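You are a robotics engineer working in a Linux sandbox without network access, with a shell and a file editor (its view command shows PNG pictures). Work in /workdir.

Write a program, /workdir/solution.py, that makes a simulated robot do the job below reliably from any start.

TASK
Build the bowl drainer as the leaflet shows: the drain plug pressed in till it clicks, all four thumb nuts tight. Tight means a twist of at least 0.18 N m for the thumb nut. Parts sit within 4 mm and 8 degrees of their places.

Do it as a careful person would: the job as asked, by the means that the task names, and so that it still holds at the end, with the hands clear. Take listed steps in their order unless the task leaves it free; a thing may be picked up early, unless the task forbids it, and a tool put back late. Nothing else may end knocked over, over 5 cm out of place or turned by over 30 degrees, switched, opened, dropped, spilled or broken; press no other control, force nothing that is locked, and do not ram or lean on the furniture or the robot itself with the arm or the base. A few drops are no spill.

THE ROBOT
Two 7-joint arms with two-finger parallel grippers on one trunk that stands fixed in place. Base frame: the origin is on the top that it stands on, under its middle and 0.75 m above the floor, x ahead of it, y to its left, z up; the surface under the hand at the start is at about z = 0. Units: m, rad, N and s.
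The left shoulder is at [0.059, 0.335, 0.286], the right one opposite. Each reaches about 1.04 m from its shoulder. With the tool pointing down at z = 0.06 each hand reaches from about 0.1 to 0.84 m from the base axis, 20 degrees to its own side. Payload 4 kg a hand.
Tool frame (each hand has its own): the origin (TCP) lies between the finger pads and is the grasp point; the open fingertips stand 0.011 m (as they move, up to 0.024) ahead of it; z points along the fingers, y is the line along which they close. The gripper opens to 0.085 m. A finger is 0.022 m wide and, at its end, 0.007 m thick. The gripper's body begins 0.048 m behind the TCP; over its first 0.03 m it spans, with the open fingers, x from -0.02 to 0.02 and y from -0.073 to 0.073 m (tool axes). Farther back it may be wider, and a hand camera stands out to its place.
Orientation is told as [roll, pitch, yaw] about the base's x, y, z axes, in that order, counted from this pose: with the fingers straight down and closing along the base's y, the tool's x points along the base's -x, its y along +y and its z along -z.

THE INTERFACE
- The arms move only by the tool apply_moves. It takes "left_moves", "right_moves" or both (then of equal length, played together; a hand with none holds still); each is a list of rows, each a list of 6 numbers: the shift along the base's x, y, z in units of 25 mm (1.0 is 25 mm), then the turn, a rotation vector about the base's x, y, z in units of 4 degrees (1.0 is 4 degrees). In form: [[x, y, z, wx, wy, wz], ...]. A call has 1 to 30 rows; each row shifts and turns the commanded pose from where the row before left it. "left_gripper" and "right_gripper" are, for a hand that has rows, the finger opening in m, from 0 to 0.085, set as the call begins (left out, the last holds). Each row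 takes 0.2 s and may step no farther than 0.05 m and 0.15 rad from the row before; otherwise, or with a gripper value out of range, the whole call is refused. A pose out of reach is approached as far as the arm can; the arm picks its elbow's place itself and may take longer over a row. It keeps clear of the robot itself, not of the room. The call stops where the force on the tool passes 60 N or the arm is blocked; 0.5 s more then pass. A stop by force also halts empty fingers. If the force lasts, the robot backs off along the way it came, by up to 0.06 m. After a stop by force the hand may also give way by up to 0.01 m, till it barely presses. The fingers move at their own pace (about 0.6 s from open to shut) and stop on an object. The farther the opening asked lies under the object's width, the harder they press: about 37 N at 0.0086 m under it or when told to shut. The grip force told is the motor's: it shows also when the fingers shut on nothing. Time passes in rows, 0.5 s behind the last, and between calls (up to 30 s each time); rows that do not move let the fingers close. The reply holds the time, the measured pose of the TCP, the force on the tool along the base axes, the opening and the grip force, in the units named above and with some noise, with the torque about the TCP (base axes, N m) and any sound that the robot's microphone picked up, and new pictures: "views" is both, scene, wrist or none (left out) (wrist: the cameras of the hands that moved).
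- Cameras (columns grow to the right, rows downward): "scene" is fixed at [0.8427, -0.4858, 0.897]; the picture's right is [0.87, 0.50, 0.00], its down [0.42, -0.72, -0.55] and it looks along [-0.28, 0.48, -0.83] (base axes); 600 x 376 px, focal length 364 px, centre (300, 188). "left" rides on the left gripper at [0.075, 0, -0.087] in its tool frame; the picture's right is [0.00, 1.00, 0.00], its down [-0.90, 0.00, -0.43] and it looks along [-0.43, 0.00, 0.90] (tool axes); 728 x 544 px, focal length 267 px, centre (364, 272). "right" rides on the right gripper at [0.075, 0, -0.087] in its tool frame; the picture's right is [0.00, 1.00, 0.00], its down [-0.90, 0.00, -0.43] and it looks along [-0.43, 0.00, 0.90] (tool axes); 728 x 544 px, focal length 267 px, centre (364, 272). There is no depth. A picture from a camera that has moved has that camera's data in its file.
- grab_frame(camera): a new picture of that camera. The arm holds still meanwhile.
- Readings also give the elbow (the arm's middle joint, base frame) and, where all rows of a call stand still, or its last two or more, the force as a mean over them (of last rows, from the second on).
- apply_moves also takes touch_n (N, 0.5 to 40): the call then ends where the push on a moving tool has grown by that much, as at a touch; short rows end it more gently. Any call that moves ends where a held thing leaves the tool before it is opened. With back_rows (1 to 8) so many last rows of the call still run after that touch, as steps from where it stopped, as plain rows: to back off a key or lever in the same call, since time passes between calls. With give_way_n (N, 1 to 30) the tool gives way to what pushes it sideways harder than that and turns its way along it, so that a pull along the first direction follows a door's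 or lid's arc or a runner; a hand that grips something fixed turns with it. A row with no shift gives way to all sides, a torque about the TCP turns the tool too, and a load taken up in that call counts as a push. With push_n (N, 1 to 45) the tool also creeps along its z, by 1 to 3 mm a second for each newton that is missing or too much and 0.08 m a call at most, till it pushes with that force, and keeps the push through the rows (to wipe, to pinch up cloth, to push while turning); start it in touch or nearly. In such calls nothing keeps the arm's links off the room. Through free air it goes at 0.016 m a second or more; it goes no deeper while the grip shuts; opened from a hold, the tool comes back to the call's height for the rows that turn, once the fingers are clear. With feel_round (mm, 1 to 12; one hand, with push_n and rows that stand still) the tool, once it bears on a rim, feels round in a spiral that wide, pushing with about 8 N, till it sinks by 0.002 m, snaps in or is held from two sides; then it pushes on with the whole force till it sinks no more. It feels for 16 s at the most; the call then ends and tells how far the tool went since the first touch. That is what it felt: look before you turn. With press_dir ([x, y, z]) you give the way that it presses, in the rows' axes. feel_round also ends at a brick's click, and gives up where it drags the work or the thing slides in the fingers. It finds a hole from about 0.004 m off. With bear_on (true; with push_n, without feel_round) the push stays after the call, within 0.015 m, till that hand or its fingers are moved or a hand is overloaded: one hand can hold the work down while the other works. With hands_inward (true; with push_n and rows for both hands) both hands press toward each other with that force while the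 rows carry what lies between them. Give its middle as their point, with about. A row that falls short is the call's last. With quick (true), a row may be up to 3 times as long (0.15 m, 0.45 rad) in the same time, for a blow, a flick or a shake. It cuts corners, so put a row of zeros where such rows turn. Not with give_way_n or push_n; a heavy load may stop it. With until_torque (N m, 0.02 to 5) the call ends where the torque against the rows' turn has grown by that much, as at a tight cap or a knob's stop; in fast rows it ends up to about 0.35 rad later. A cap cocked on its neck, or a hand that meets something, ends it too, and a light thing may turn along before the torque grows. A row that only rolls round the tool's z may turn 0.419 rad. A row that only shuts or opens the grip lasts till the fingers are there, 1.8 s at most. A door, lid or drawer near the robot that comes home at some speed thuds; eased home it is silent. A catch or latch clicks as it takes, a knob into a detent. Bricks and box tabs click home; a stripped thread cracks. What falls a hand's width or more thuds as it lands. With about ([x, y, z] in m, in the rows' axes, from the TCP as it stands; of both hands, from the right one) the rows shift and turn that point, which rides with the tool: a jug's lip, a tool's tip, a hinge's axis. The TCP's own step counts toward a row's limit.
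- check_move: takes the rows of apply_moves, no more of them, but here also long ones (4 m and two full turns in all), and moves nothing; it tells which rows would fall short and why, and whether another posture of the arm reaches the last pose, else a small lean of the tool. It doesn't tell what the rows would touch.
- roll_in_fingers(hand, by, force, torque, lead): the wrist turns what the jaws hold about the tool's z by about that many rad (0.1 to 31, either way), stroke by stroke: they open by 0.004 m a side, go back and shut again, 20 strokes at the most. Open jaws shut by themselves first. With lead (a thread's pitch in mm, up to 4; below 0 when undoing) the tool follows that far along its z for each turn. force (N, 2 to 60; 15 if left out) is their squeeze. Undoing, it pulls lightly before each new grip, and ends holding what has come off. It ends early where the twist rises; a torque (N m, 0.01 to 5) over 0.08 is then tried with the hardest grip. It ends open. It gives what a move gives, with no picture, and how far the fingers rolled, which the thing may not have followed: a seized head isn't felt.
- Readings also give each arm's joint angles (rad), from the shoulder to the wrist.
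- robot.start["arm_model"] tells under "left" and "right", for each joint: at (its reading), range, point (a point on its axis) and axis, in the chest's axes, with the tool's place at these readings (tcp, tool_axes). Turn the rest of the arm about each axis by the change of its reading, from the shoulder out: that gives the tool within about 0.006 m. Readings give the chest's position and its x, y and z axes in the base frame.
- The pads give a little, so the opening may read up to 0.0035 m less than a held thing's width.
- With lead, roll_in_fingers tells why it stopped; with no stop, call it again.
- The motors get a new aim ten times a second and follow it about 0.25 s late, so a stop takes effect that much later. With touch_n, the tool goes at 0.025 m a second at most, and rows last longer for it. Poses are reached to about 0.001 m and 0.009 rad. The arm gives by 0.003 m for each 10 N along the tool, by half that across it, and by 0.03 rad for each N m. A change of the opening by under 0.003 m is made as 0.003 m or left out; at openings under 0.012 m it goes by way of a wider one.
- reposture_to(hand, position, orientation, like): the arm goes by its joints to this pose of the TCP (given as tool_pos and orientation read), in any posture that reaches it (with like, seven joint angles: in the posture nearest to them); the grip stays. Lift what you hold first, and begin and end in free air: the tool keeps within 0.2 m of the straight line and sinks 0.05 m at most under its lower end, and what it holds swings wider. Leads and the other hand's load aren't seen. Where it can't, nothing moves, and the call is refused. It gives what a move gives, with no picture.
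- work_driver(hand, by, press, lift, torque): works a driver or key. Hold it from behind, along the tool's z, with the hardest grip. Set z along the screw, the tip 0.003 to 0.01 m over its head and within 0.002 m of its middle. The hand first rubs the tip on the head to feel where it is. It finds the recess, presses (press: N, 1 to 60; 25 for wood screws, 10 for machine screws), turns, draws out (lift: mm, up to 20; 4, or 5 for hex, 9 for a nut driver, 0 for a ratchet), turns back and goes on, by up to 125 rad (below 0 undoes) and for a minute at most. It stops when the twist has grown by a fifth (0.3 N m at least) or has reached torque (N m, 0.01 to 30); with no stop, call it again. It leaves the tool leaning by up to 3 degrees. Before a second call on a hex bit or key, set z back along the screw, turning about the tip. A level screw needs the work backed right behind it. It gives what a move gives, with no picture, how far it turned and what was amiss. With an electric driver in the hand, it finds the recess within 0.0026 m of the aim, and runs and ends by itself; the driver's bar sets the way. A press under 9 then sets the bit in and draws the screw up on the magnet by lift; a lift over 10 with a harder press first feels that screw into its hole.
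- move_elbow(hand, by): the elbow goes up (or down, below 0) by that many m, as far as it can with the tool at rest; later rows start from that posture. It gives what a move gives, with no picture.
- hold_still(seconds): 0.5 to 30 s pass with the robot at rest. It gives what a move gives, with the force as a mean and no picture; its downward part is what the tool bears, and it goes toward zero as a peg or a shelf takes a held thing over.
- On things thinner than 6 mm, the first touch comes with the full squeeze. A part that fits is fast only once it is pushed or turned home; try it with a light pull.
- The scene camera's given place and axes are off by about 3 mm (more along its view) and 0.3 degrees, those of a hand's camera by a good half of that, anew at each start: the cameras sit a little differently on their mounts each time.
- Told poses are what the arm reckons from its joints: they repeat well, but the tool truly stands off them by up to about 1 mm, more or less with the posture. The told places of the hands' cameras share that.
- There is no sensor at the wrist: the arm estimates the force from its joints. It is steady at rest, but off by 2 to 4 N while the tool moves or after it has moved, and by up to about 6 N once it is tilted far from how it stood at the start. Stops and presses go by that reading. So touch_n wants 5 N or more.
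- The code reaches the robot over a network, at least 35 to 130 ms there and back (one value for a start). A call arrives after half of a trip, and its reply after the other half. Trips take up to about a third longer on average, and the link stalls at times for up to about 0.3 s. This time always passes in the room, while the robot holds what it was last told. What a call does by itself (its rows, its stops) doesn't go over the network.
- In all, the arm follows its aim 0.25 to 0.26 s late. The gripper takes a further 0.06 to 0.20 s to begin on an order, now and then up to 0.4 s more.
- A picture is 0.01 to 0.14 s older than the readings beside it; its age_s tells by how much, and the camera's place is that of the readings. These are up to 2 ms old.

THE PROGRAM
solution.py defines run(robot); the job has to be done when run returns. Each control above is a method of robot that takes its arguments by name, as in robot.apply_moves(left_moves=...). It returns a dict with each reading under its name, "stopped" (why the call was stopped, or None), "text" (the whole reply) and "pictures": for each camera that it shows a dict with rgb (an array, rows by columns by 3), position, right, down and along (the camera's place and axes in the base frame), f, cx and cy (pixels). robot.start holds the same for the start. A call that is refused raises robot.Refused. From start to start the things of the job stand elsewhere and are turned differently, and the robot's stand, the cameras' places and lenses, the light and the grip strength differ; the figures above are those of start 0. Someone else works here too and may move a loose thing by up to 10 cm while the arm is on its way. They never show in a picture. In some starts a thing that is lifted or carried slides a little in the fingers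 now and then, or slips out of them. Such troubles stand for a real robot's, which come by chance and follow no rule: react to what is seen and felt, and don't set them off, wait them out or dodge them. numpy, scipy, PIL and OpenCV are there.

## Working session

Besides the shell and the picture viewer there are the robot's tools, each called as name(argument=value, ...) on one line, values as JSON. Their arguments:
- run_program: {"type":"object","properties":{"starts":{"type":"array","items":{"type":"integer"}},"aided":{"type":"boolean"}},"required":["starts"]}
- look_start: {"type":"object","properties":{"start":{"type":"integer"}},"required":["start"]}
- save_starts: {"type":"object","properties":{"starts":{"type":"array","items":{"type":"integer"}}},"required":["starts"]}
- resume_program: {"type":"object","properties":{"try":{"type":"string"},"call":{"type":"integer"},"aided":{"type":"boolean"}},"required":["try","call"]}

Start 0 reads:
time_s: 0.0
left_tool_pos: [0.4206, 0.1843, 0.3275]
left_orientation: [0.0, 0.0, 0.0]
left_force: [0.0, 0.0, 0.0]
left_moment: [0.0, 0.0, 0.0]
left_finger_gap: 0.0853
left_finger_force: 0.1
left_joint angles: [-0.098, 0.246, -0.616, 1.559, 0.143, 1.384, 2.611]
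left_elbow: [0.1578, 0.346, 0.6951]
right_tool_pos: [0.4359, -0.1464, 0.2468]
right_orientation: [0.0, -0.002, 0.002]
right_force: [0.0, 0.0, 0.0]
right_moment: [0.0, 0.0, 0.0]
right_finger_gap: 0.0853
right_finger_force: 0.1
right_joint angles: [0.002, 0.389, -0.63, 1.66, 0.244, 1.171, 2.452]
right_elbow: [0.216, -0.3361, 0.6772]
chest position: [0.0001, 0.0001, 0.2858]
chest axes: [[1.0, 0.0004, 0.0], [-0.0004, 1.0, 0.0], [0.0, 0.0, 1.0]]
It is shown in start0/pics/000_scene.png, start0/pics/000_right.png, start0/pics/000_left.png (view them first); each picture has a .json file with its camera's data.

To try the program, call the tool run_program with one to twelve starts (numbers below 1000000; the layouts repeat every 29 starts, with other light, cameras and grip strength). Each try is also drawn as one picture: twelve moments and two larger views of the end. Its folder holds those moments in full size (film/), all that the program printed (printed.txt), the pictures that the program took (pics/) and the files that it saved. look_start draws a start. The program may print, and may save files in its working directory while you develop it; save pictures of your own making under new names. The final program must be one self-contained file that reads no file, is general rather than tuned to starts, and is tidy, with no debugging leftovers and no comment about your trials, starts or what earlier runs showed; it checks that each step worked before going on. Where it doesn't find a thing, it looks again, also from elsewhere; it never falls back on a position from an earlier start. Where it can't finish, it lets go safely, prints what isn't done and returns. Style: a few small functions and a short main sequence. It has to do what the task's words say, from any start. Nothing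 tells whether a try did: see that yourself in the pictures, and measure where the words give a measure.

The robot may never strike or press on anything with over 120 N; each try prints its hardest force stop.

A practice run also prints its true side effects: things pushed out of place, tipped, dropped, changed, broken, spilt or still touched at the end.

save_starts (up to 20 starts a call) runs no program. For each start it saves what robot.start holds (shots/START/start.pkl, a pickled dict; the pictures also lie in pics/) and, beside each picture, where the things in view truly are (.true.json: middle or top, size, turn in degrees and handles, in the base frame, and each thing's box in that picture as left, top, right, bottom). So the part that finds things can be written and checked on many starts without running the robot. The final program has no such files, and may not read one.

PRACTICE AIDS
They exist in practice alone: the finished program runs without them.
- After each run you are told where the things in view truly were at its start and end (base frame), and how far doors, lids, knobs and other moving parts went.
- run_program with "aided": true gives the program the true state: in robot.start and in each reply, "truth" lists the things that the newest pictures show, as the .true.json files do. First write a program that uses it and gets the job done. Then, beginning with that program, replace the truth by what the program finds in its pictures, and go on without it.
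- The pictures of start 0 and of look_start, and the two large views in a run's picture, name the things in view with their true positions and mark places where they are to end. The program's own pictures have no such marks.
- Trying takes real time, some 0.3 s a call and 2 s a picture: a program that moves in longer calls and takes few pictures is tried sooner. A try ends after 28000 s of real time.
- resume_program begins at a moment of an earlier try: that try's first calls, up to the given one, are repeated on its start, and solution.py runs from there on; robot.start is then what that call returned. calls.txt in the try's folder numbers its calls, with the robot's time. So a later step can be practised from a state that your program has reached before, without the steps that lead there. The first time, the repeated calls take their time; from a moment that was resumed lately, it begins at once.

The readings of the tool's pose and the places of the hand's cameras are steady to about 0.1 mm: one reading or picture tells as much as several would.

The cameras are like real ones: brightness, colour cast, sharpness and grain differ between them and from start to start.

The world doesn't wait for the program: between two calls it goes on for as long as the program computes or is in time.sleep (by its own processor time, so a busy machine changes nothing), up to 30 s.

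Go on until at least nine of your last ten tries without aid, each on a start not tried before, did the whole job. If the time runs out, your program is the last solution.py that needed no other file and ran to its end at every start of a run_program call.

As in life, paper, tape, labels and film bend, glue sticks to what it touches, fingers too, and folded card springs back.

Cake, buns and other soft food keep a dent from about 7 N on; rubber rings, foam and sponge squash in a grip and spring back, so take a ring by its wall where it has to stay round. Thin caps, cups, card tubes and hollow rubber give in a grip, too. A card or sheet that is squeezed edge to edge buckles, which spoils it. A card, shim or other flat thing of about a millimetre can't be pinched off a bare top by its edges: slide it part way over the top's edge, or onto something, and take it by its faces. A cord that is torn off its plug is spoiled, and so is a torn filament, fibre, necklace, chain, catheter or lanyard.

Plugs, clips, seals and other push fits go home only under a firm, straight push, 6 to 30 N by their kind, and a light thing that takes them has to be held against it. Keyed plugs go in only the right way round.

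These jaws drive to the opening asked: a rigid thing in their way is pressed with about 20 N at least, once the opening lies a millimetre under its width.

```bash
cd /workdir; ls -laR . | head -60; nproc; free -g
```

```text
.:
total 16
drwxr-xr-x  4 agent agent 4096 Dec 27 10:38 .
drwxr-xr-x 22 root  root  4096 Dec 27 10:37 ..
drwxr-xr-x  2 agent agent 4096 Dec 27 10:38 pics
drwxr-xr-x  3 agent agent 4096 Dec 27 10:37 start0

./pics:
total 8
drwxr-xr-x 2 agent agent 4096 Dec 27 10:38 .
drwxr-xr-x 4 agent agent 4096 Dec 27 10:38 ..

./start0:
total 12
drwxr-xr-x 3 agent agent 4096 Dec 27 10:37 .
drwxr-xr-x 4 agent agent 4096 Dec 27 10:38 ..
drwxr-xr-x 2 agent agent 4096 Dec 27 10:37 pics

./start0/pics:
total 1316
drwxr-xr-x 2 agent agent   4096 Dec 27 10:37 .
drwxr-xr-x 3 agent agent   4096 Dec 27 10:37 ..
-rw-r--r-- 1 agent agent    193 Jan  1  1970 000_left.json
-rw-r--r-- 1 agent agent 481959 Jan  1  1970 000_left.png
-rw-r--r-- 1 agent agent    193 Jan  1  1970 000_right.json
-rw-r--r-- 1 agent agent 454054 Jan  1  1970 000_right.png
-rw-r--r-- 1 agent agent    195 Jan  1  1970 000_scene.json
-rw-r--r-- 1 agent agent 385933 Jan  1  1970 000_scene.png
2
               total        used        free      shared  buff/cache   available
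Mem:               3           0           3           0           0           3
Swap:              0           0           0
```

View /workdir/start0/pics/000_scene.png

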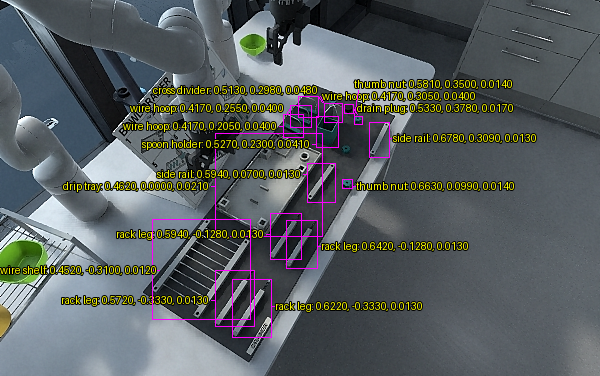

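View /workdir/start0/pics/000_right.png

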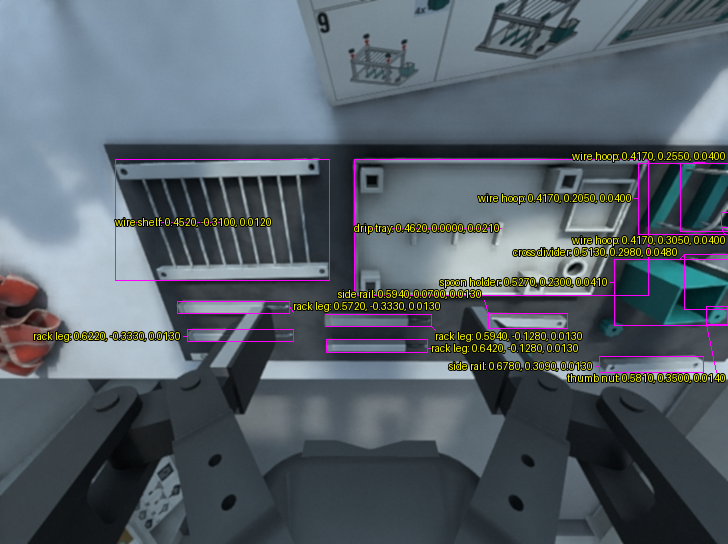

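View /workdir/start0/pics/000_left.png

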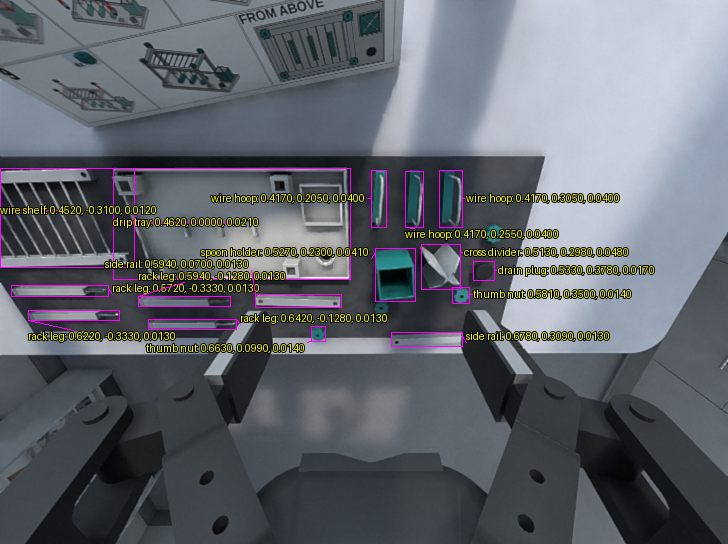

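save_starts(starts=[0,1,2,3,4,5,6,7,8,9,10,11,12,13,14,15,16,17,18,19])

```text
shots/0: start.pkl, pics/000_scene.true.json, pics/000_right.true.json, pics/000_left.true.json
shots/1: start.pkl, pics/000_scene.true.json, pics/000_right.true.json, pics/000_left.true.json
shots/2: start.pkl, pics/000_scene.true.json, pics/000_right.true.json, pics/000_left.true.json
shots/3: start.pkl, pics/000_scene.true.json, pics/000_right.true.json, pics/000_left.true.json
shots/4: start.pkl, pics/000_scene.true.json, pics/000_right.true.json, pics/000_left.true.json
shots/5: start.pkl, pics/000_scene.true.json, pics/000_right.true.json, pics/000_left.true.json
shots/6: start.pkl, pics/000_scene.true.json, pics/000_right.true.json, pics/000_left.true.json
shots/7: start.pkl, pics/000_scene.true.json, pics/000_right.true.json, pics/000_left.true.json
shots/8: start.pkl, pics/000_scene.true.json, pics/000_right.true.json, pics/000_left.true.json
shots/9: start.pkl, pics/000_scene.true.json, pics/000_right.true.json, pics/000_left.true.json
shots/10: start.pkl, pics/000_scene.true.json, pics/000_right.true.json, pics/000_left.true.json
shots/11: start.pkl, pics/000_scene.true.json, pics/000_right.true.json, pics/000_left.true.json
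shots/12: start.pkl, pics/000_scene.true.json, pics/000_right.true.json, pics/000_left.true.json
shots/13: start.pkl, pics/000_scene.true.json, pics/000_right.true.json, pics/000_left.true.json
shots/14: start.pkl, pics/000_scene.true.json, pics/000_right.true.json, pics/000_left.true.json
shots/15: start.pkl, pics/000_scene.true.json, pics/000_right.true.json, pics/000_left.true.json
shots/16: start.pkl, pics/000_scene.true.json, pics/000_right.true.json, pics/000_left.true.json
shots/17: start.pkl, pics/000_scene.true.json, pics/000_right.true.json, pics/000_left.true.json
shots/18: start.pkl, pics/000_scene.true.json, pics/000_right.true.json, pics/000_left.true.json
shots/19: start.pkl, pics/000_scene.true.json, pics/000_right.true.json, pics/000_left.true.json
```

```bash
cd /workdir; cat start0/pics/*.json; python -c "import cv2,scipy,numpy,PIL,sys;print(cv2.__version__,scipy.__version__,numpy.__version__,sys.version)"; pip list 2>/dev/null | head -50
```

```text
{"position": [0.345, 0.1843, 0.415], "right": [-0.0009, 1.0, 0.0005], "down": [0.9025, 0.0005, 0.4307], "along": [0.4307, 0.0008, -0.9025], "f": 266.8, "cx": 364.0, "cy": 272.0, "age_s": 0.024}{"position": [0.361, -0.1466, 0.3342], "right": [-0.0017, 1.0, 0.0008], "down": [0.902, 0.0012, 0.4317], "along": [0.4317, 0.0014, -0.902], "f": 266.8, "cx": 364.0, "cy": 272.0, "age_s": 0.053}{"position": [0.8427, -0.4858, 0.897], "right": [0.8664, 0.4994, 0.0], "down": [0.4162, -0.722, -0.5526], "along": [-0.276, 0.4788, -0.8334], "f": 363.9, "cx": 300.0, "cy": 188.0, "age_s": 0.083}4.12.0 1.16.1 2.3.5 3.13.15 (main, Aug  5 2026, 12:25:43) [GCC 15.3.0]
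```

```bash
cd /workdir; ls shots/0 shots/0/pics; cat shots/0/pics/000_left.true.json; echo; python -c "
import pickle
s=pickle.load(open('shots/0/start.pkl','rb'))
for k,v in s.items():
    if k=='pictures':
        for c,p in v.items(): print(c,{a:(b if a!='rgb' else b.shape) for a,b in p.items()})
    else: print(k,v)
"
```

```text
shots/0:
pics
start.pkl

shots/0/pics:
000_left.json
000_left.png
000_left.true.json
000_right.json
000_right.png
000_right.true.json
000_scene.json
000_scene.png
000_scene.true.json
{"time_s": 0.0, "things": [{"name": "drip tray", "centre": [0.462, 0.0, 0.021], "size": [0.32, 0.17, 0.03], "yaw": 90.0, "tilt": 0, "foot_top_z": [0.006, 0.036], "box": [113, 168, 350, 279]}, {"name": "wire hoop", "centre": [0.417, 0.205, 0.04], "size": [0.014, 0.072, 0.068], "yaw": 86.0, "tilt": 0, "foot_top_z": [0.006, 0.074], "box": [371, 170, 386, 227]}, {"name": "wire hoop", "centre": [0.417, 0.255, 0.04], "size": [0.014, 0.072, 0.068], "yaw": 90.0, "tilt": 0, "foot_top_z": [0.006, 0.074], "box": [405, 171, 423, 227]}, {"name": "wire hoop", "centre": [0.417, 0.305, 0.04], "size": [0.014, 0.072, 0.068], "yaw": 94.0, "tilt": 0, "foot_top_z": [0.006, 0.074], "box": [439, 170, 462, 227]}, {"name": "rack leg", "centre": [0.572, -0.333, 0.013], "size": [0.013, 0.013, 0.154], "yaw": -85.0, "tilt": 90, "foot_top_z": [0.006, 0.019], "box": [11, 285, 108, 296]}, {"name": "rack leg", "centre": [0.622, -0.333, 0.013], "size": [0.013, 0.013, 0.154], "yaw": -85.0, "tilt": 90, "foot_top_z": [0.006, 0.019], "box": [28, 310, 119, 320]}, {"name": "rack leg", "centre": [0.594, -0.128, 0.013], "size": [0.013, 0.013, 0.154], "yaw": -85.0, "tilt": 90, "foot_top_z": [0.006, 0.019], "box": [138, 296, 230, 306]}, {"name": "rack leg", "centre": [0.642, -0.128, 0.013], "size": [0.013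, 0.013, 0.154], "yaw": -85.0, "tilt": 90, "foot_top_z": [0.006, 0.019], "box": [148, 319, 236, 329]}, {"name": "wire shelf", "centre": [0.452, -0.31, 0.012], "size": [0.225, 0.143, 0.012], "yaw": 92.0, "tilt": 0, "foot_top_z": [0.006, 0.018], "box": [0, 168, 134, 267]}, {"name": "side rail", "centre": [0.594, 0.07, 0.013], "size": [0.014, 0.145, 0.013], "yaw": 178.0, "tilt": 0, "foot_top_z": [0.006, 0.019], "box": [255, 294, 341, 307]}, {"name": "side rail", "centre": [0.678, 0.309, 0.013], "size": [0.014, 0.145, 0.013], "yaw": -177.0, "tilt": 0, "foot_top_z": [0.006, 0.019], "box": [391, 332, 462, 346]}, {"name": "spoon holder", "centre": [0.527, 0.23, 0.041], "size": [0.052, 0.052, 0.07], "yaw": 96.0, "tilt": 0, "foot_top_z": [0.006, 0.076], "box": [375, 248, 415, 301]}, {"name": "cross divider", "centre": [0.513, 0.298, 0.048], "size": [0.044, 0.044, 0.084], "yaw": 8.0, "tilt": 0, "foot_top_z": [0.006, 0.09], "box": [421, 244, 460, 289]}, {"name": "drain plug", "centre": [0.533, 0.378, 0.017], "size": [0.029, 0.029, 0.021], "yaw": 3.0, "tilt": 0, "foot_top_z": [0.006, 0.027], "box": [473, 261, 494, 280]}, {"name": "thumb nut", "centre": [0.663, 0.099, 0.014], "size": [0.026, 0.026, 0.016], "yaw": -57.0, "tilt": 0, "foot_top_z": [0.006, 0.022], "box": [311, 326, 325, 341]}, {"name": "thumb nut", "centre": [0.581, 0.35, 0.014], "size": [0.026, 0.026, 0.016], "yaw": 109.0, "tilt": 0, "foot_top_z": [0.006, 0.022], "box": [452, 287, 469, 303]}]}
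stopped None
text time_s: 0.0
left_tool_pos: [0.4206, 0.1843, 0.3275]
left_orientation: [0.0, 0.0, 0.0]
left_force: [0.0, 0.0, 0.0]
left_moment: [0.0, 0.0, 0.0]
left_finger_gap: 0.0853
left_finger_force: 0.1
left_joint angles: [-0.098, 0.246, -0.616, 1.559, 0.143, 1.384, 2.611]
left_elbow: [0.1578, 0.346, 0.6951]
right_tool_pos: [0.4359, -0.1464, 0.2468]
right_orientation: [0.0, -0.002, 0.002]
right_force: [0.0, 0.0, 0.0]
right_moment: [0.0, 0.0, 0.0]
right_finger_gap: 0.0853
right_finger_force: 0.1
right_joint angles: [0.002, 0.389, -0.63, 1.66, 0.244, 1.171, 2.452]
right_elbow: [0.216, -0.3361, 0.6772]
chest position: [0.0001, 0.0001, 0.2858]
chest axes: [[1.0, 0.0004, 0.0], [-0.0004, 1.0, 0.0], [0.0, 0.0, 1.0]]
time_s 0.0
left_tool_pos [0.4206, 0.1843, 0.3275]
left_orientation [0.0, 0.0, 0.0]
left_force [0.0, 0.0, 0.0]
left_moment [0.0, 0.0, 0.0]
left_finger_gap 0.0853
left_finger_force 0.1
left_joint angles [-0.098, 0.246, -0.616, 1.559, 0.143, 1.384, 2.611]
left_elbow [0.1578, 0.346, 0.6951]
right_tool_pos [0.4359, -0.1464, 0.2468]
right_orientation [0.0, -0.002, 0.002]
right_force [0.0, 0.0, 0.0]
right_moment [0.0, 0.0, 0.0]
right_finger_gap 0.0853
right_finger_force 0.1
right_joint angles [0.002, 0.389, -0.63, 1.66, 0.244, 1.171, 2.452]
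right_elbow [0.216, -0.3361, 0.6772]
chest position [0.0001, 0.0001, 0.2858]
chest axes [[1.0, 0.0004, 0.0], [-0.0004, 1.0, 0.0], [0.0, 0.0, 1.0]]
scene {'position': array([ 0.8427, -0.4858,  0.897 ]), 'right': array([0.8664, 0.4994, 0.    ]), 'down': array([ 0.4162, -0.722 , -0.5526]), 'along': array([-0.276 ,  0.4788, -0.8334]), 'f': 363.9, 'cx': 300.0, 'cy': 188.0, 'age_s': 0.083, 'rgb': (376, 600, 3)}
right {'position': array([ 0.361 , -0.1466,  0.3342]), 'right': array([-1.7e-03,  1.0e+00,  8.0e-04]), 'down': array([0.902 , 0.0012, 0.4317]), 'along': array([ 0.4317,  0.0014, -0.902 ]), 'f': 266.8, 'cx': 364.0, 'cy': 272.0, 'age_s': 0.053, 'rgb': (544, 728, 3)}
left {'position': array([0.345 , 0.1843, 0.415 ]), 'right': array([-9.e-04,  1.e+00,  5.e-04]), 'down': array([9.025e-01, 5.000e-04, 4.307e-01]), 'along': array([ 4.307e-01,  8.000e-04, -9.025e-01]), 'f': 266.8, 'cx': 364.0, 'cy': 272.0, 'age_s': 0.024, 'rgb': (544, 728, 3)}
arm_model {'left': {'at': [-0.09861, 0.24574, -0.61645, 1.55788, 0.14329, 1.38352, 2.61136], 'range': [[-3.05433, 3.05433], [-2.19911, 2.19911], [-3.05433, 3.05433], [0.03491, 2.53073], [-3.05433, 3.05433], [-2.04204, 2.04204], [-3.05433, 3.05433]], 'point': [[0.06, 0.33, -0.1283], [0.0595, 0.3353, 0.0], [0.1098, 0.3467, 0.2041], [0.1577, 0.3462, 0.4091], [0.3313, 0.2371, 0.3712], [0.421, 0.1843, 0.3515], [0.4209, 0.1841, 0.184]], 'axis': [[0.0, 0.0, -1.0], [-0.0984, 0.9951, 0.0], [0.2421, 0.0239, 0.97], [0.4777, 0.8672, -0.1406], [0.8476, -0.497, -0.186], [0.5058, 0.8627, -0.0004], [0.0, -0.0004, -1.0]], 'slides': [False, False, False, False, False, False, False], 'tcp': [0.4209, 0.184, 0.042], 'tool_axes': [[-1.0, 0.0, 0.0], [0.0, 1.0, -0.0004], [0.0, -0.0004, -1.0]]}, 'right': {'at': [0.00087, 0.38834, -0.62937, 1.66016, 0.24504, 1.17199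, 2.45219], 'range': [[-3.05433, 3.05433], [-2.19911, 2.19911], [-3.05433, 3.05433], [0.03491, 2.53073], [-3.05433, 3.05433], [-2.04204, 2.04204], [-3.05433, 3.05433]], 'point': [[0.06, -0.33, -0.1283], [0.06, -0.3354, 0.0], [0.1397, -0.3417, 0.1947], [0.2159, -0.3365, 0.3909], [0.3606, -0.209, 0.3115], [0.4358, -0.1467, 0.2705], [0.4358, -0.1465, 0.103]], 'axis': [[0.0, 0.0, 1.0], [-0.0009, 1.0, 0.0], [-0.3787, -0.0003, -0.9255], [-0.5455, 0.8079, 0.2229], [-0.7109, -0.5869, 0.3875], [-0.6369, 0.771, -0.0007], [-0.0011, 0.0, 1.0]], 'slides': [False, False, False, False, False, False, False], 'tcp': [0.436, -0.1465, -0.039], 'tool_axes': [[-1.0, -0.001, -0.0011], [-0.001, 1.0, 0.0], [0.0011, 0.0, -1.0]]}}
```

save_starts(starts=[20,21,22,23,24,25,26,27,28])

```text
shots/20: start.pkl, pics/000_scene.true.json, pics/000_right.true.json, pics/000_left.true.json
shots/21: start.pkl, pics/000_scene.true.json, pics/000_right.true.json, pics/000_left.true.json
shots/22: start.pkl, pics/000_scene.true.json, pics/000_right.true.json, pics/000_left.true.json
shots/23: start.pkl, pics/000_scene.true.json, pics/000_right.true.json, pics/000_left.true.json
shots/24: start.pkl, pics/000_scene.true.json, pics/000_right.true.json, pics/000_left.true.json
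shots/25: start.pkl, pics/000_scene.true.json, pics/000_right.true.json, pics/000_left.true.json
shots/26: start.pkl, pics/000_scene.true.json, pics/000_right.true.json, pics/000_left.true.json
shots/27: start.pkl, pics/000_scene.true.json, pics/000_right.true.json, pics/000_left.true.json
shots/28: start.pkl, pics/000_scene.true.json, pics/000_right.true.json, pics/000_left.true.json
```

```bash
cd /workdir; mkdir -p v; cat > mont.py <<'E'
import sys,cv2,numpy as np
def mont(files,cols,out,scale=1.0):
    ims=[cv2.imread(f) if isinstance(f,str) else f for f in files]
    ims=[cv2.resize(i,None,fx=scale,fy=scale,interpolation=cv2.INTER_AREA if scale<1 else cv2.INTER_CUBIC) for i in ims]
    h=max(i.shape[0] for i in ims);w=max(i.shape[1] for i in ims)
    rows=(len(ims)+cols-1)//cols
    M=np.zeros((rows*h,cols*w,3),np.uint8)
    for k,i in enumerate(ims):
        r,c=divmod(k,cols);M[r*h:r*h+i.shape[0],c*w:c*w+i.shape[1]]=i
    cv2.imwrite(out,M)
if __name__=='__main__':
    mont(sys.argv[4:],int(sys.argv[2]),sys.argv[1],float(sys.argv[3]))
E
python mont.py v/a.png 3 1 shots/{0,1,2,3,4,5,6,7,8}/pics/000_scene.png
python mont.py v/b.png 2 1 shots/{0,1,2}/pics/000_{right,left}.png
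python - <<'E'
import json
for s in range(29):
    T={}
    for c in ['scene','left','right']:
        for t in json.load(open(f'/workdir/shots/{s}/pics/000_{c}.true.json'))['things']:
            T[(t['name'],tuple(t['centre']))]=t
    print('START',s,len(T))
    if s<4:
      for k,t in sorted(T.items()): print('   ',t['name'],t['centre'],t['size'],t['yaw'],t['tilt'],{a:b for a,b in t.items() if a not in('name','centre','size','yaw','tilt','box','foot_top_z')})
    else:
      for k,t in sorted(T.items()):
        if t['name'] in('drip tray','wire shelf','spoon holder'): print('   ',t['name'],t['centre'],t['size'],t['yaw'],t['tilt'])
E
```

```text
START 0 16
    cross divider [0.513, 0.298, 0.048] [0.044, 0.044, 0.084] 8.0 0 {}
    drain plug [0.533, 0.378, 0.017] [0.029, 0.029, 0.021] 3.0 0 {}
    drip tray [0.462, 0.0, 0.021] [0.32, 0.17, 0.03] 90.0 0 {}
    rack leg [0.572, -0.333, 0.013] [0.013, 0.013, 0.154] -85.0 90 {}
    rack leg [0.594, -0.128, 0.013] [0.013, 0.013, 0.154] -85.0 90 {}
    rack leg [0.622, -0.333, 0.013] [0.013, 0.013, 0.154] -85.0 90 {}
    rack leg [0.642, -0.128, 0.013] [0.013, 0.013, 0.154] -85.0 90 {}
    side rail [0.594, 0.07, 0.013] [0.014, 0.145, 0.013] 178.0 0 {}
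    side rail [0.678, 0.309, 0.013] [0.014, 0.145, 0.013] -177.0 0 {}
    spoon holder [0.527, 0.23, 0.041] [0.052, 0.052, 0.07] 96.0 0 {}
    thumb nut [0.581, 0.35, 0.014] [0.026, 0.026, 0.016] 109.0 0 {}
    thumb nut [0.663, 0.099, 0.014] [0.026, 0.026, 0.016] -57.0 0 {}
    wire hoop [0.417, 0.205, 0.04] [0.014, 0.072, 0.068] 86.0 0 {}
    wire hoop [0.417, 0.255, 0.04] [0.014, 0.072, 0.068] 90.0 0 {}
    wire hoop [0.417, 0.305, 0.04] [0.014, 0.072, 0.068] 94.0 0 {}
    wire shelf [0.452, -0.31, 0.012] [0.225, 0.143, 0.012] 92.0 0 {}
START 1 16
    cross divider [0.574, 0.347, 0.048] [0.044, 0.044, 0.084] -91.0 0 {}
    drain plug [0.502, 0.39, 0.017] [0.029, 0.029, 0.021] 90.0 0 {}
    drip tray [0.462, 0.0, 0.021] [0.32, 0.17, 0.03] 90.0 0 {}
    rack leg [0.572, -0.333, 0.013] [0.013, 0.013, 0.154] -84.0 90 {}
    rack leg [0.594, -0.128, 0.013] [0.013, 0.013, 0.154] -84.0 90 {}
    rack leg [0.622, -0.333, 0.013] [0.013, 0.013, 0.154] -84.0 90 {}
    rack leg [0.642, -0.128, 0.013] [0.013, 0.013, 0.154] -84.0 90 {}
    side rail [0.594, 0.07, 0.013] [0.014, 0.145, 0.013] 178.0 0 {}
    side rail [0.629, 0.065, 0.013] [0.014, 0.145, 0.013] -3.0 0 {}
    spoon holder [0.562, 0.205, 0.041] [0.052, 0.052, 0.07] -86.0 0 {}
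    thumb nut [0.575, 0.433, 0.014] [0.026, 0.026, 0.016] -45.0 0 {}
    thumb nut [0.688, 0.254, 0.011] [0.026, 0.026, 0.016] 126.0 43 {}
    wire hoop [0.417, 0.205, 0.04] [0.014, 0.072, 0.068] 86.0 0 {}
    wire hoop [0.417, 0.255, 0.04] [0.014, 0.072, 0.068] 90.0 0 {}
    wire hoop [0.417, 0.305, 0.04] [0.014, 0.072, 0.068] 94.0 0 {}
    wire shelf [0.43, -0.375, 0.012] [0.225, 0.143, 0.012] 100.0 0 {}
START 2 16
    cross divider [0.6, 0.271, 0.048] [0.044, 0.044, 0.084] -74.0 0 {}
    drain plug [0.6, 0.347, 0.017] [0.029, 0.029, 0.021] -19.0 0 {}
    drip tray [0.462, -0.05, 0.021] [0.32, 0.17, 0.03] 90.0 0 {}
    rack leg [0.572, -0.383, 0.013] [0.013, 0.013, 0.154] -85.0 90 {}
    rack leg [0.594, -0.178, 0.013] [0.013, 0.013, 0.154] -85.0 90 {}
    rack leg [0.622, -0.383, 0.013] [0.013, 0.013, 0.154] -85.0 90 {}
    rack leg [0.642, -0.178, 0.013] [0.013, 0.013, 0.154] -85.0 90 {}
    side rail [0.594, 0.02, 0.013] [0.014, 0.145, 0.013] 178.0 0 {}
    side rail [0.642, 0.02, 0.013] [0.014, 0.145, 0.013] -178.0 0 {}
    spoon holder [0.695, 0.324, 0.039] [0.052, 0.052, 0.07] 95.0 10 {}
    thumb nut [0.49, 0.197, 0.014] [0.026, 0.026, 0.016] -13.0 0 {}
    thumb nut [0.57, 0.399, 0.009] [0.026, 0.026, 0.016] -98.0 8 {}
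    wire hoop [0.417, 0.155, 0.04] [0.014, 0.072, 0.068] 86.0 0 {}
    wire hoop [0.417, 0.205, 0.04] [0.014, 0.072, 0.068] 90.0 0 {}
    wire hoop [0.417, 0.255, 0.04] [0.014, 0.072, 0.068] 94.0 0 {}
    wire shelf [0.429, -0.407, 0.012] [0.225, 0.143, 0.012] 64.0 0 {}
START 3 16
    cross divider [0.488, 0.221, 0.045] [0.044, 0.044, 0.084] -72.0 13 {}
    drain plug [0.388, 0.271, 0.017] [0.029, 0.029, 0.021] -37.0 0 {}
    drip tray [0.539, -0.168, 0.021] [0.32, 0.17, 0.03] 135.0 0 {}
    rack leg [0.723, -0.165, 0.013] [0.013, 0.013, 0.154] -40.0 90 {}
    rack leg [0.757, -0.132, 0.013] [0.013, 0.013, 0.154] -40.0 90 {}
    rack leg [0.852, -0.326, 0.013] [0.013, 0.013, 0.154] -40.0 90 {}
    rack leg [0.887, -0.291, 0.013] [0.013, 0.013, 0.154] -40.0 90 {}
    side rail [0.583, -0.025, 0.013] [0.014, 0.145, 0.013] -137.0 0 {}
    side rail [0.583, 0.061, 0.013] [0.014, 0.145, 0.013] 28.0 0 {}
    spoon holder [0.299, 0.187, 0.041] [0.052, 0.052, 0.07] -34.0 0 {}
    thumb nut [0.424, 0.018, 0.014] [0.026, 0.026, 0.016] -168.0 0 {}
    thumb nut [0.51, 0.152, 0.014] [0.026, 0.026, 0.016] -118.0 0 {}
    wire hoop [0.291, 0.016, 0.04] [0.014, 0.072, 0.068] 139.0 0 {}
    wire hoop [0.327, -0.02, 0.04] [0.014, 0.072, 0.068] 135.0 0 {}
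    wire hoop [0.362, -0.055, 0.04] [0.014, 0.072, 0.068] 131.0 0 {}
    wire shelf [0.723, -0.392, 0.012] [0.225, 0.143, 0.012] 137.0 0 {}
START 4 16
    drip tray [0.468, -0.098, 0.021] [0.32, 0.17, 0.03] 135.0 0
    spoon holder [0.378, 0.149, 0.041] [0.052, 0.052, 0.07] -108.0 0
    wire shelf [0.68, -0.324, 0.012] [0.225, 0.143, 0.012] 136.0 0
START 5 16
    drip tray [0.462, -0.05, 0.021] [0.32, 0.17, 0.03] 90.0 0
    spoon holder [0.69, 0.218, 0.04] [0.052, 0.052, 0.07] -147.0 9
    wire shelf [0.452, -0.36, 0.012] [0.225, 0.143, 0.012] 92.0 0
START 6 16
    drip tray [0.462, 0.0, 0.021] [0.32, 0.17, 0.03] 90.0 0
    spoon holder [0.696, 0.344, 0.039] [0.052, 0.052, 0.07] 95.0 9
    wire shelf [0.452, -0.31, 0.012] [0.225, 0.143, 0.012] 92.0 0
START 7 16
    drip tray [0.462, 0.0, 0.021] [0.32, 0.17, 0.03] 90.0 0
    spoon holder [0.527, 0.23, 0.041] [0.052, 0.052, 0.07] 96.0 0
    wire shelf [0.452, -0.31, 0.012] [0.225, 0.143, 0.012] 92.0 0
START 8 16
    drip tray [0.539, -0.168, 0.021] [0.32, 0.17, 0.03] 135.0 0
    spoon holder [0.458, 0.044, 0.041] [0.052, 0.052, 0.07] 150.0 0
    wire shelf [0.751, -0.395, 0.012] [0.225, 0.143, 0.012] 136.0 0
START 9 16
    drip tray [0.415, 0.049, 0.021] [0.32, 0.17, 0.03] 91.0 0
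    spoon holder [0.412, 0.483, 0.041] [0.052, 0.052, 0.07] 99.0 0
    wire shelf [0.409, -0.261, 0.012] [0.225, 0.143, 0.012] 92.0 0
START 10 16
    drip tray [0.462, 0.0, 0.021] [0.32, 0.17, 0.03] 90.0 0
    spoon holder [0.534, 0.2, 0.041] [0.052, 0.052, 0.07] -3.0 0
    wire shelf [0.437, -0.386, 0.012] [0.225, 0.143, 0.012] 62.0 0
START 11 16
    drip tray [0.412, 0.05, 0.021] [0.32, 0.17, 0.03] 90.0 0
    spoon holder [0.643, 0.249, 0.04] [0.052, 0.052, 0.07] -45.0 8
    wire shelf [0.42, -0.325, 0.012] [0.225, 0.143, 0.012] -90.0 0
START 12 16
    drip tray [0.539, -0.168, 0.021] [0.32, 0.17, 0.03] 135.0 0
    spoon holder [0.527, 0.171, 0.039] [0.052, 0.052, 0.07] 136.0 11
    wire shelf [0.751, -0.395, 0.012] [0.225, 0.143, 0.012] 136.0 0
START 13 16
    drip tray [0.412, -0.05, 0.021] [0.32, 0.17, 0.03] 90.0 0
    spoon holder [0.508, 0.18, 0.041] [0.052, 0.052, 0.07] 98.0 0
    wire shelf [0.402, -0.36, 0.012] [0.225, 0.143, 0.012] 92.0 0
START 14 16
    drip tray [0.539, -0.168, 0.021] [0.32, 0.17, 0.03] 135.0 0
    spoon holder [0.422, 0.04, 0.041] [0.052, 0.052, 0.07] 141.0 0
    wire shelf [0.782, -0.438, 0.012] [0.225, 0.143, 0.012] -38.0 0
START 15 16
    drip tray [0.539, -0.168, 0.021] [0.32, 0.17, 0.03] 135.0 0
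    spoon holder [0.385, 0.074, 0.041] [0.052, 0.052, 0.07] 69.0 0
    wire shelf [0.762, -0.371, 0.012] [0.225, 0.143, 0.012] -47.0 0
START 16 16
    drip tray [0.539, -0.168, 0.021] [0.32, 0.17, 0.03] 135.0 0
    spoon holder [0.533, 0.144, 0.041] [0.052, 0.052, 0.07] -156.0 0
    wire shelf [0.751, -0.395, 0.012] [0.225, 0.143, 0.012] 136.0 0
START 17 16
    drip tray [0.539, -0.168, 0.021] [0.32, 0.17, 0.03] 135.0 0
    spoon holder [0.434, 0.045, 0.041] [0.052, 0.052, 0.07] 61.0 0
    wire shelf [0.751, -0.395, 0.012] [0.225, 0.143, 0.012] 136.0 0
START 18 16
    drip tray [0.462, 0.0, 0.021] [0.32, 0.17, 0.03] 90.0 0
    spoon holder [0.527, 0.23, 0.041] [0.052, 0.052, 0.07] 96.0 0
    wire shelf [0.452, -0.31, 0.012] [0.225, 0.143, 0.012] 92.0 0
START 19 16
    drip tray [0.412, 0.0, 0.021] [0.32, 0.17, 0.03] 90.0 0
    spoon holder [0.477, 0.23, 0.041] [0.052, 0.052, 0.07] 96.0 0
    wire shelf [0.402, -0.31, 0.012] [0.225, 0.143, 0.012] 92.0 0
START 20 16
    drip tray [0.464, -0.058, 0.021] [0.32, 0.17, 0.03] 90.0 0
    spoon holder [0.513, 0.277, 0.041] [0.052, 0.052, 0.07] -92.0 0
    wire shelf [0.458, -0.437, 0.012] [0.225, 0.143, 0.012] 101.0 0
START 21 16
    drip tray [0.412, 0.05, 0.021] [0.32, 0.17, 0.03] 90.0 0
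    spoon holder [0.464, 0.272, 0.041] [0.052, 0.052, 0.07] 69.0 0
    wire shelf [0.375, -0.319, 0.012] [0.225, 0.143, 0.012] 90.0 0
START 22 16
    drip tray [0.462, 0.0, 0.021] [0.32, 0.17, 0.03] 90.0 0
    spoon holder [0.66, 0.091, 0.041] [0.052, 0.052, 0.07] -161.0 0
    wire shelf [0.43, -0.373, 0.012] [0.225, 0.143, 0.012] -179.0 0
START 23 16
    drip tray [0.468, -0.098, 0.021] [0.32, 0.17, 0.03] 135.0 0
    spoon holder [0.47, 0.209, 0.041] [0.052, 0.052, 0.07] 44.0 0
    wire shelf [0.68, -0.324, 0.012] [0.225, 0.143, 0.012] 136.0 0
START 24 16
    drip tray [0.468, -0.098, 0.021] [0.32, 0.17, 0.03] 135.0 0
    spoon holder [0.341, 0.358, 0.039] [0.052, 0.052, 0.07] 54.0 10
    wire shelf [0.68, -0.324, 0.012] [0.225, 0.143, 0.012] 136.0 0
START 25 16
    drip tray [0.539, -0.168, 0.021] [0.32, 0.17, 0.03] 135.0 0
    spoon holder [0.515, 0.09, 0.041] [0.052, 0.052, 0.07] -98.0 0
    wire shelf [0.751, -0.395, 0.012] [0.225, 0.143, 0.012] 136.0 0
START 26 16
    drip tray [0.414, -0.005, 0.021] [0.32, 0.17, 0.03] 90.0 0
    spoon holder [0.528, 0.346, 0.041] [0.052, 0.052, 0.07] -127.0 0
    wire shelf [0.404, -0.315, 0.012] [0.225, 0.143, 0.012] 92.0 0
START 27 16
    drip tray [0.473, -0.098, 0.021] [0.32, 0.17, 0.03] 135.0 0
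    spoon holder [0.207, 0.197, 0.041] [0.052, 0.052, 0.07] 111.0 0
    wire shelf [0.697, -0.323, 0.012] [0.225, 0.143, 0.012] 135.0 0
START 28 16
    drip tray [0.539, -0.168, 0.021] [0.32, 0.17, 0.03] 135.0 0
    spoon holder [0.458, 0.048, 0.041] [0.052, 0.052, 0.07] -147.0 0
    wire shelf [0.762, -0.377, 0.012] [0.225, 0.143, 0.012] -45.0 0
```

View /workdir/v/a.png

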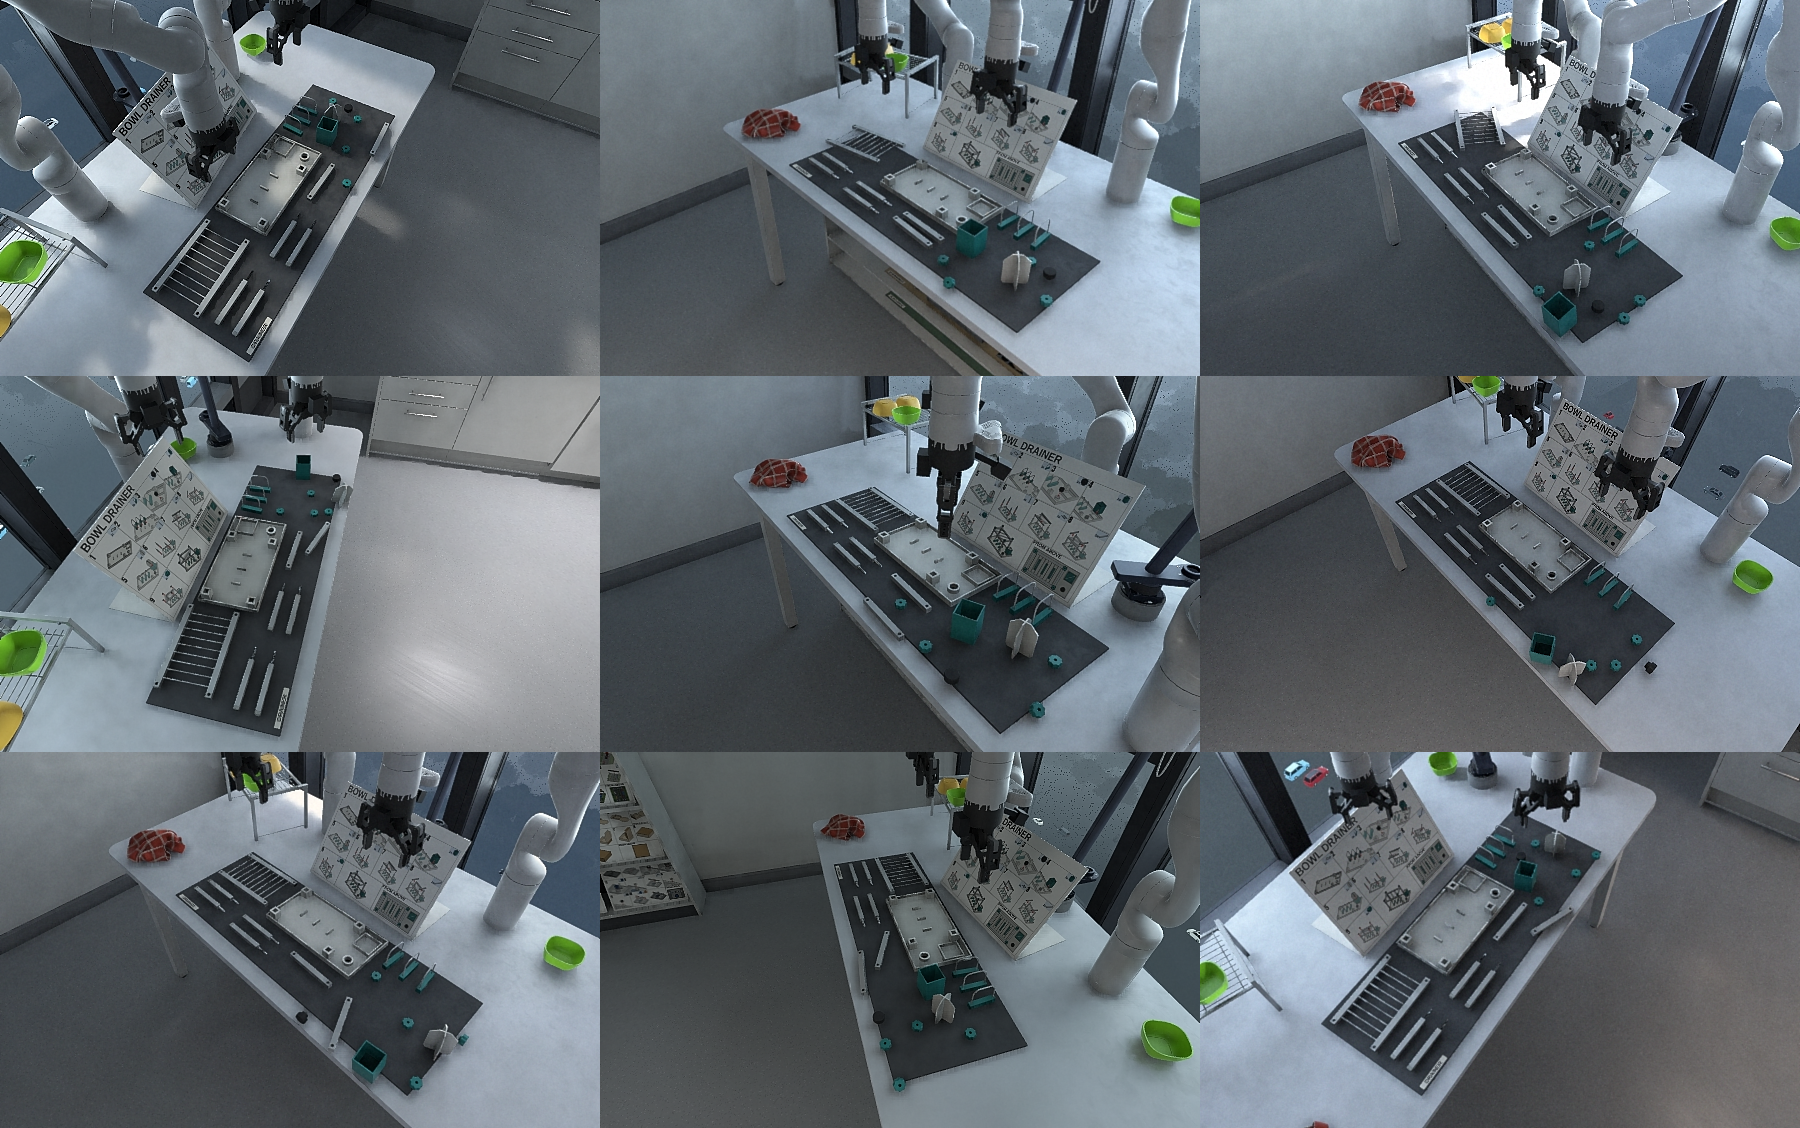

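View /workdir/v/b.png

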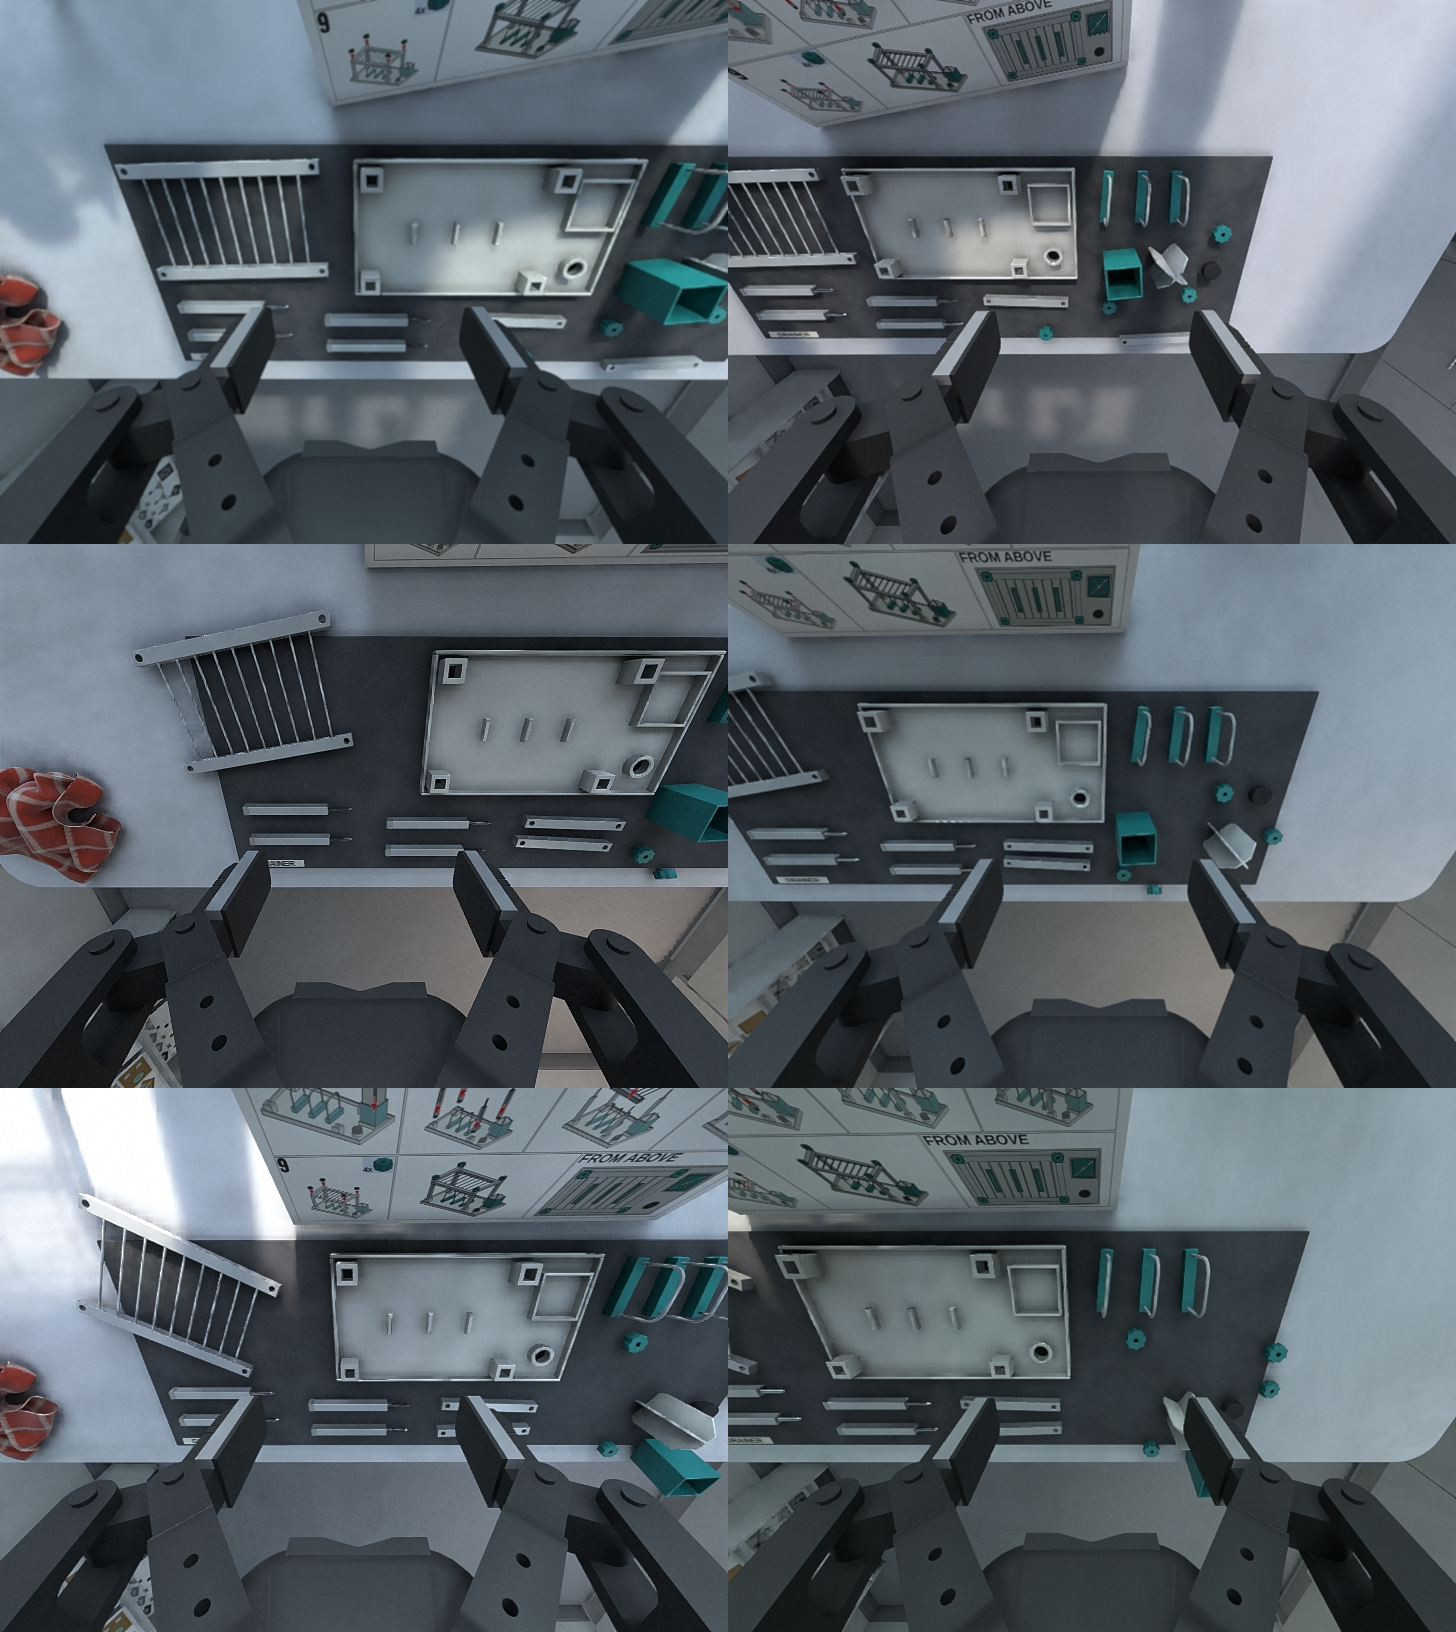

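```bash
cd /workdir; cat > solution.py <<'E'
import numpy as np, cv2, pickle
from scipy.spatial.transform import Rotation as Rot
R0=np.array([[-1,0,0],[0,1,0],[0,0,-1.]])
def ori(o): return Rot.from_euler('xyz',o).as_matrix()
class H:
    def __init__(s,robot,name):
        s.r=robot;s.n=name;s.last=robot.start
    def pose(s): return np.array(s.last[s.n+'_tool_pos']),ori(s.last[s.n+'_orientation'])
    def go(s,p,o,**k):
        p0,r0=s.pose(); r1=ori(o)
        d=np.array(p)-p0; w=Rot.from_matrix(r1@r0.T).as_rotvec()
        n=int(max(1,np.ceil(np.linalg.norm(d)/0.04),np.ceil(np.linalg.norm(w)/0.14)))
        rows=[list(d/n/0.025)+list(np.degrees(w)/n/4)]*n
        s.last=s.r.apply_moves(**{s.n+'_moves':rows},**k)
        print(s.last['text'])
        return s.last
def run(robot):
    L=H(robot,'left');R=H(robot,'right')
    R.go([0.45,-0.35,0.3],[0,0,0])
    L.go([0.50,0.1,0.25],[0,0,1.4])
    L.go([0.50,0.0,0.25],[0,0,2.8])
    L.go([0.42,0.03,0.16],[0,-0.5,3.1],views='wrist')
    L.go([0.36,0.08,0.19],[0,-0.5,3.1],views='wrist')
    L.go([0.36,-0.06,0.19],[0,-0.5,3.1],views='wrist')
    L.go([0.39,-0.06,0.11],[0,-0.5,3.1],views='wrist')
    L.go([0.39,0.08,0.11],[0,-0.5,3.1],views='wrist')
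E
```

```text
(no output)
```

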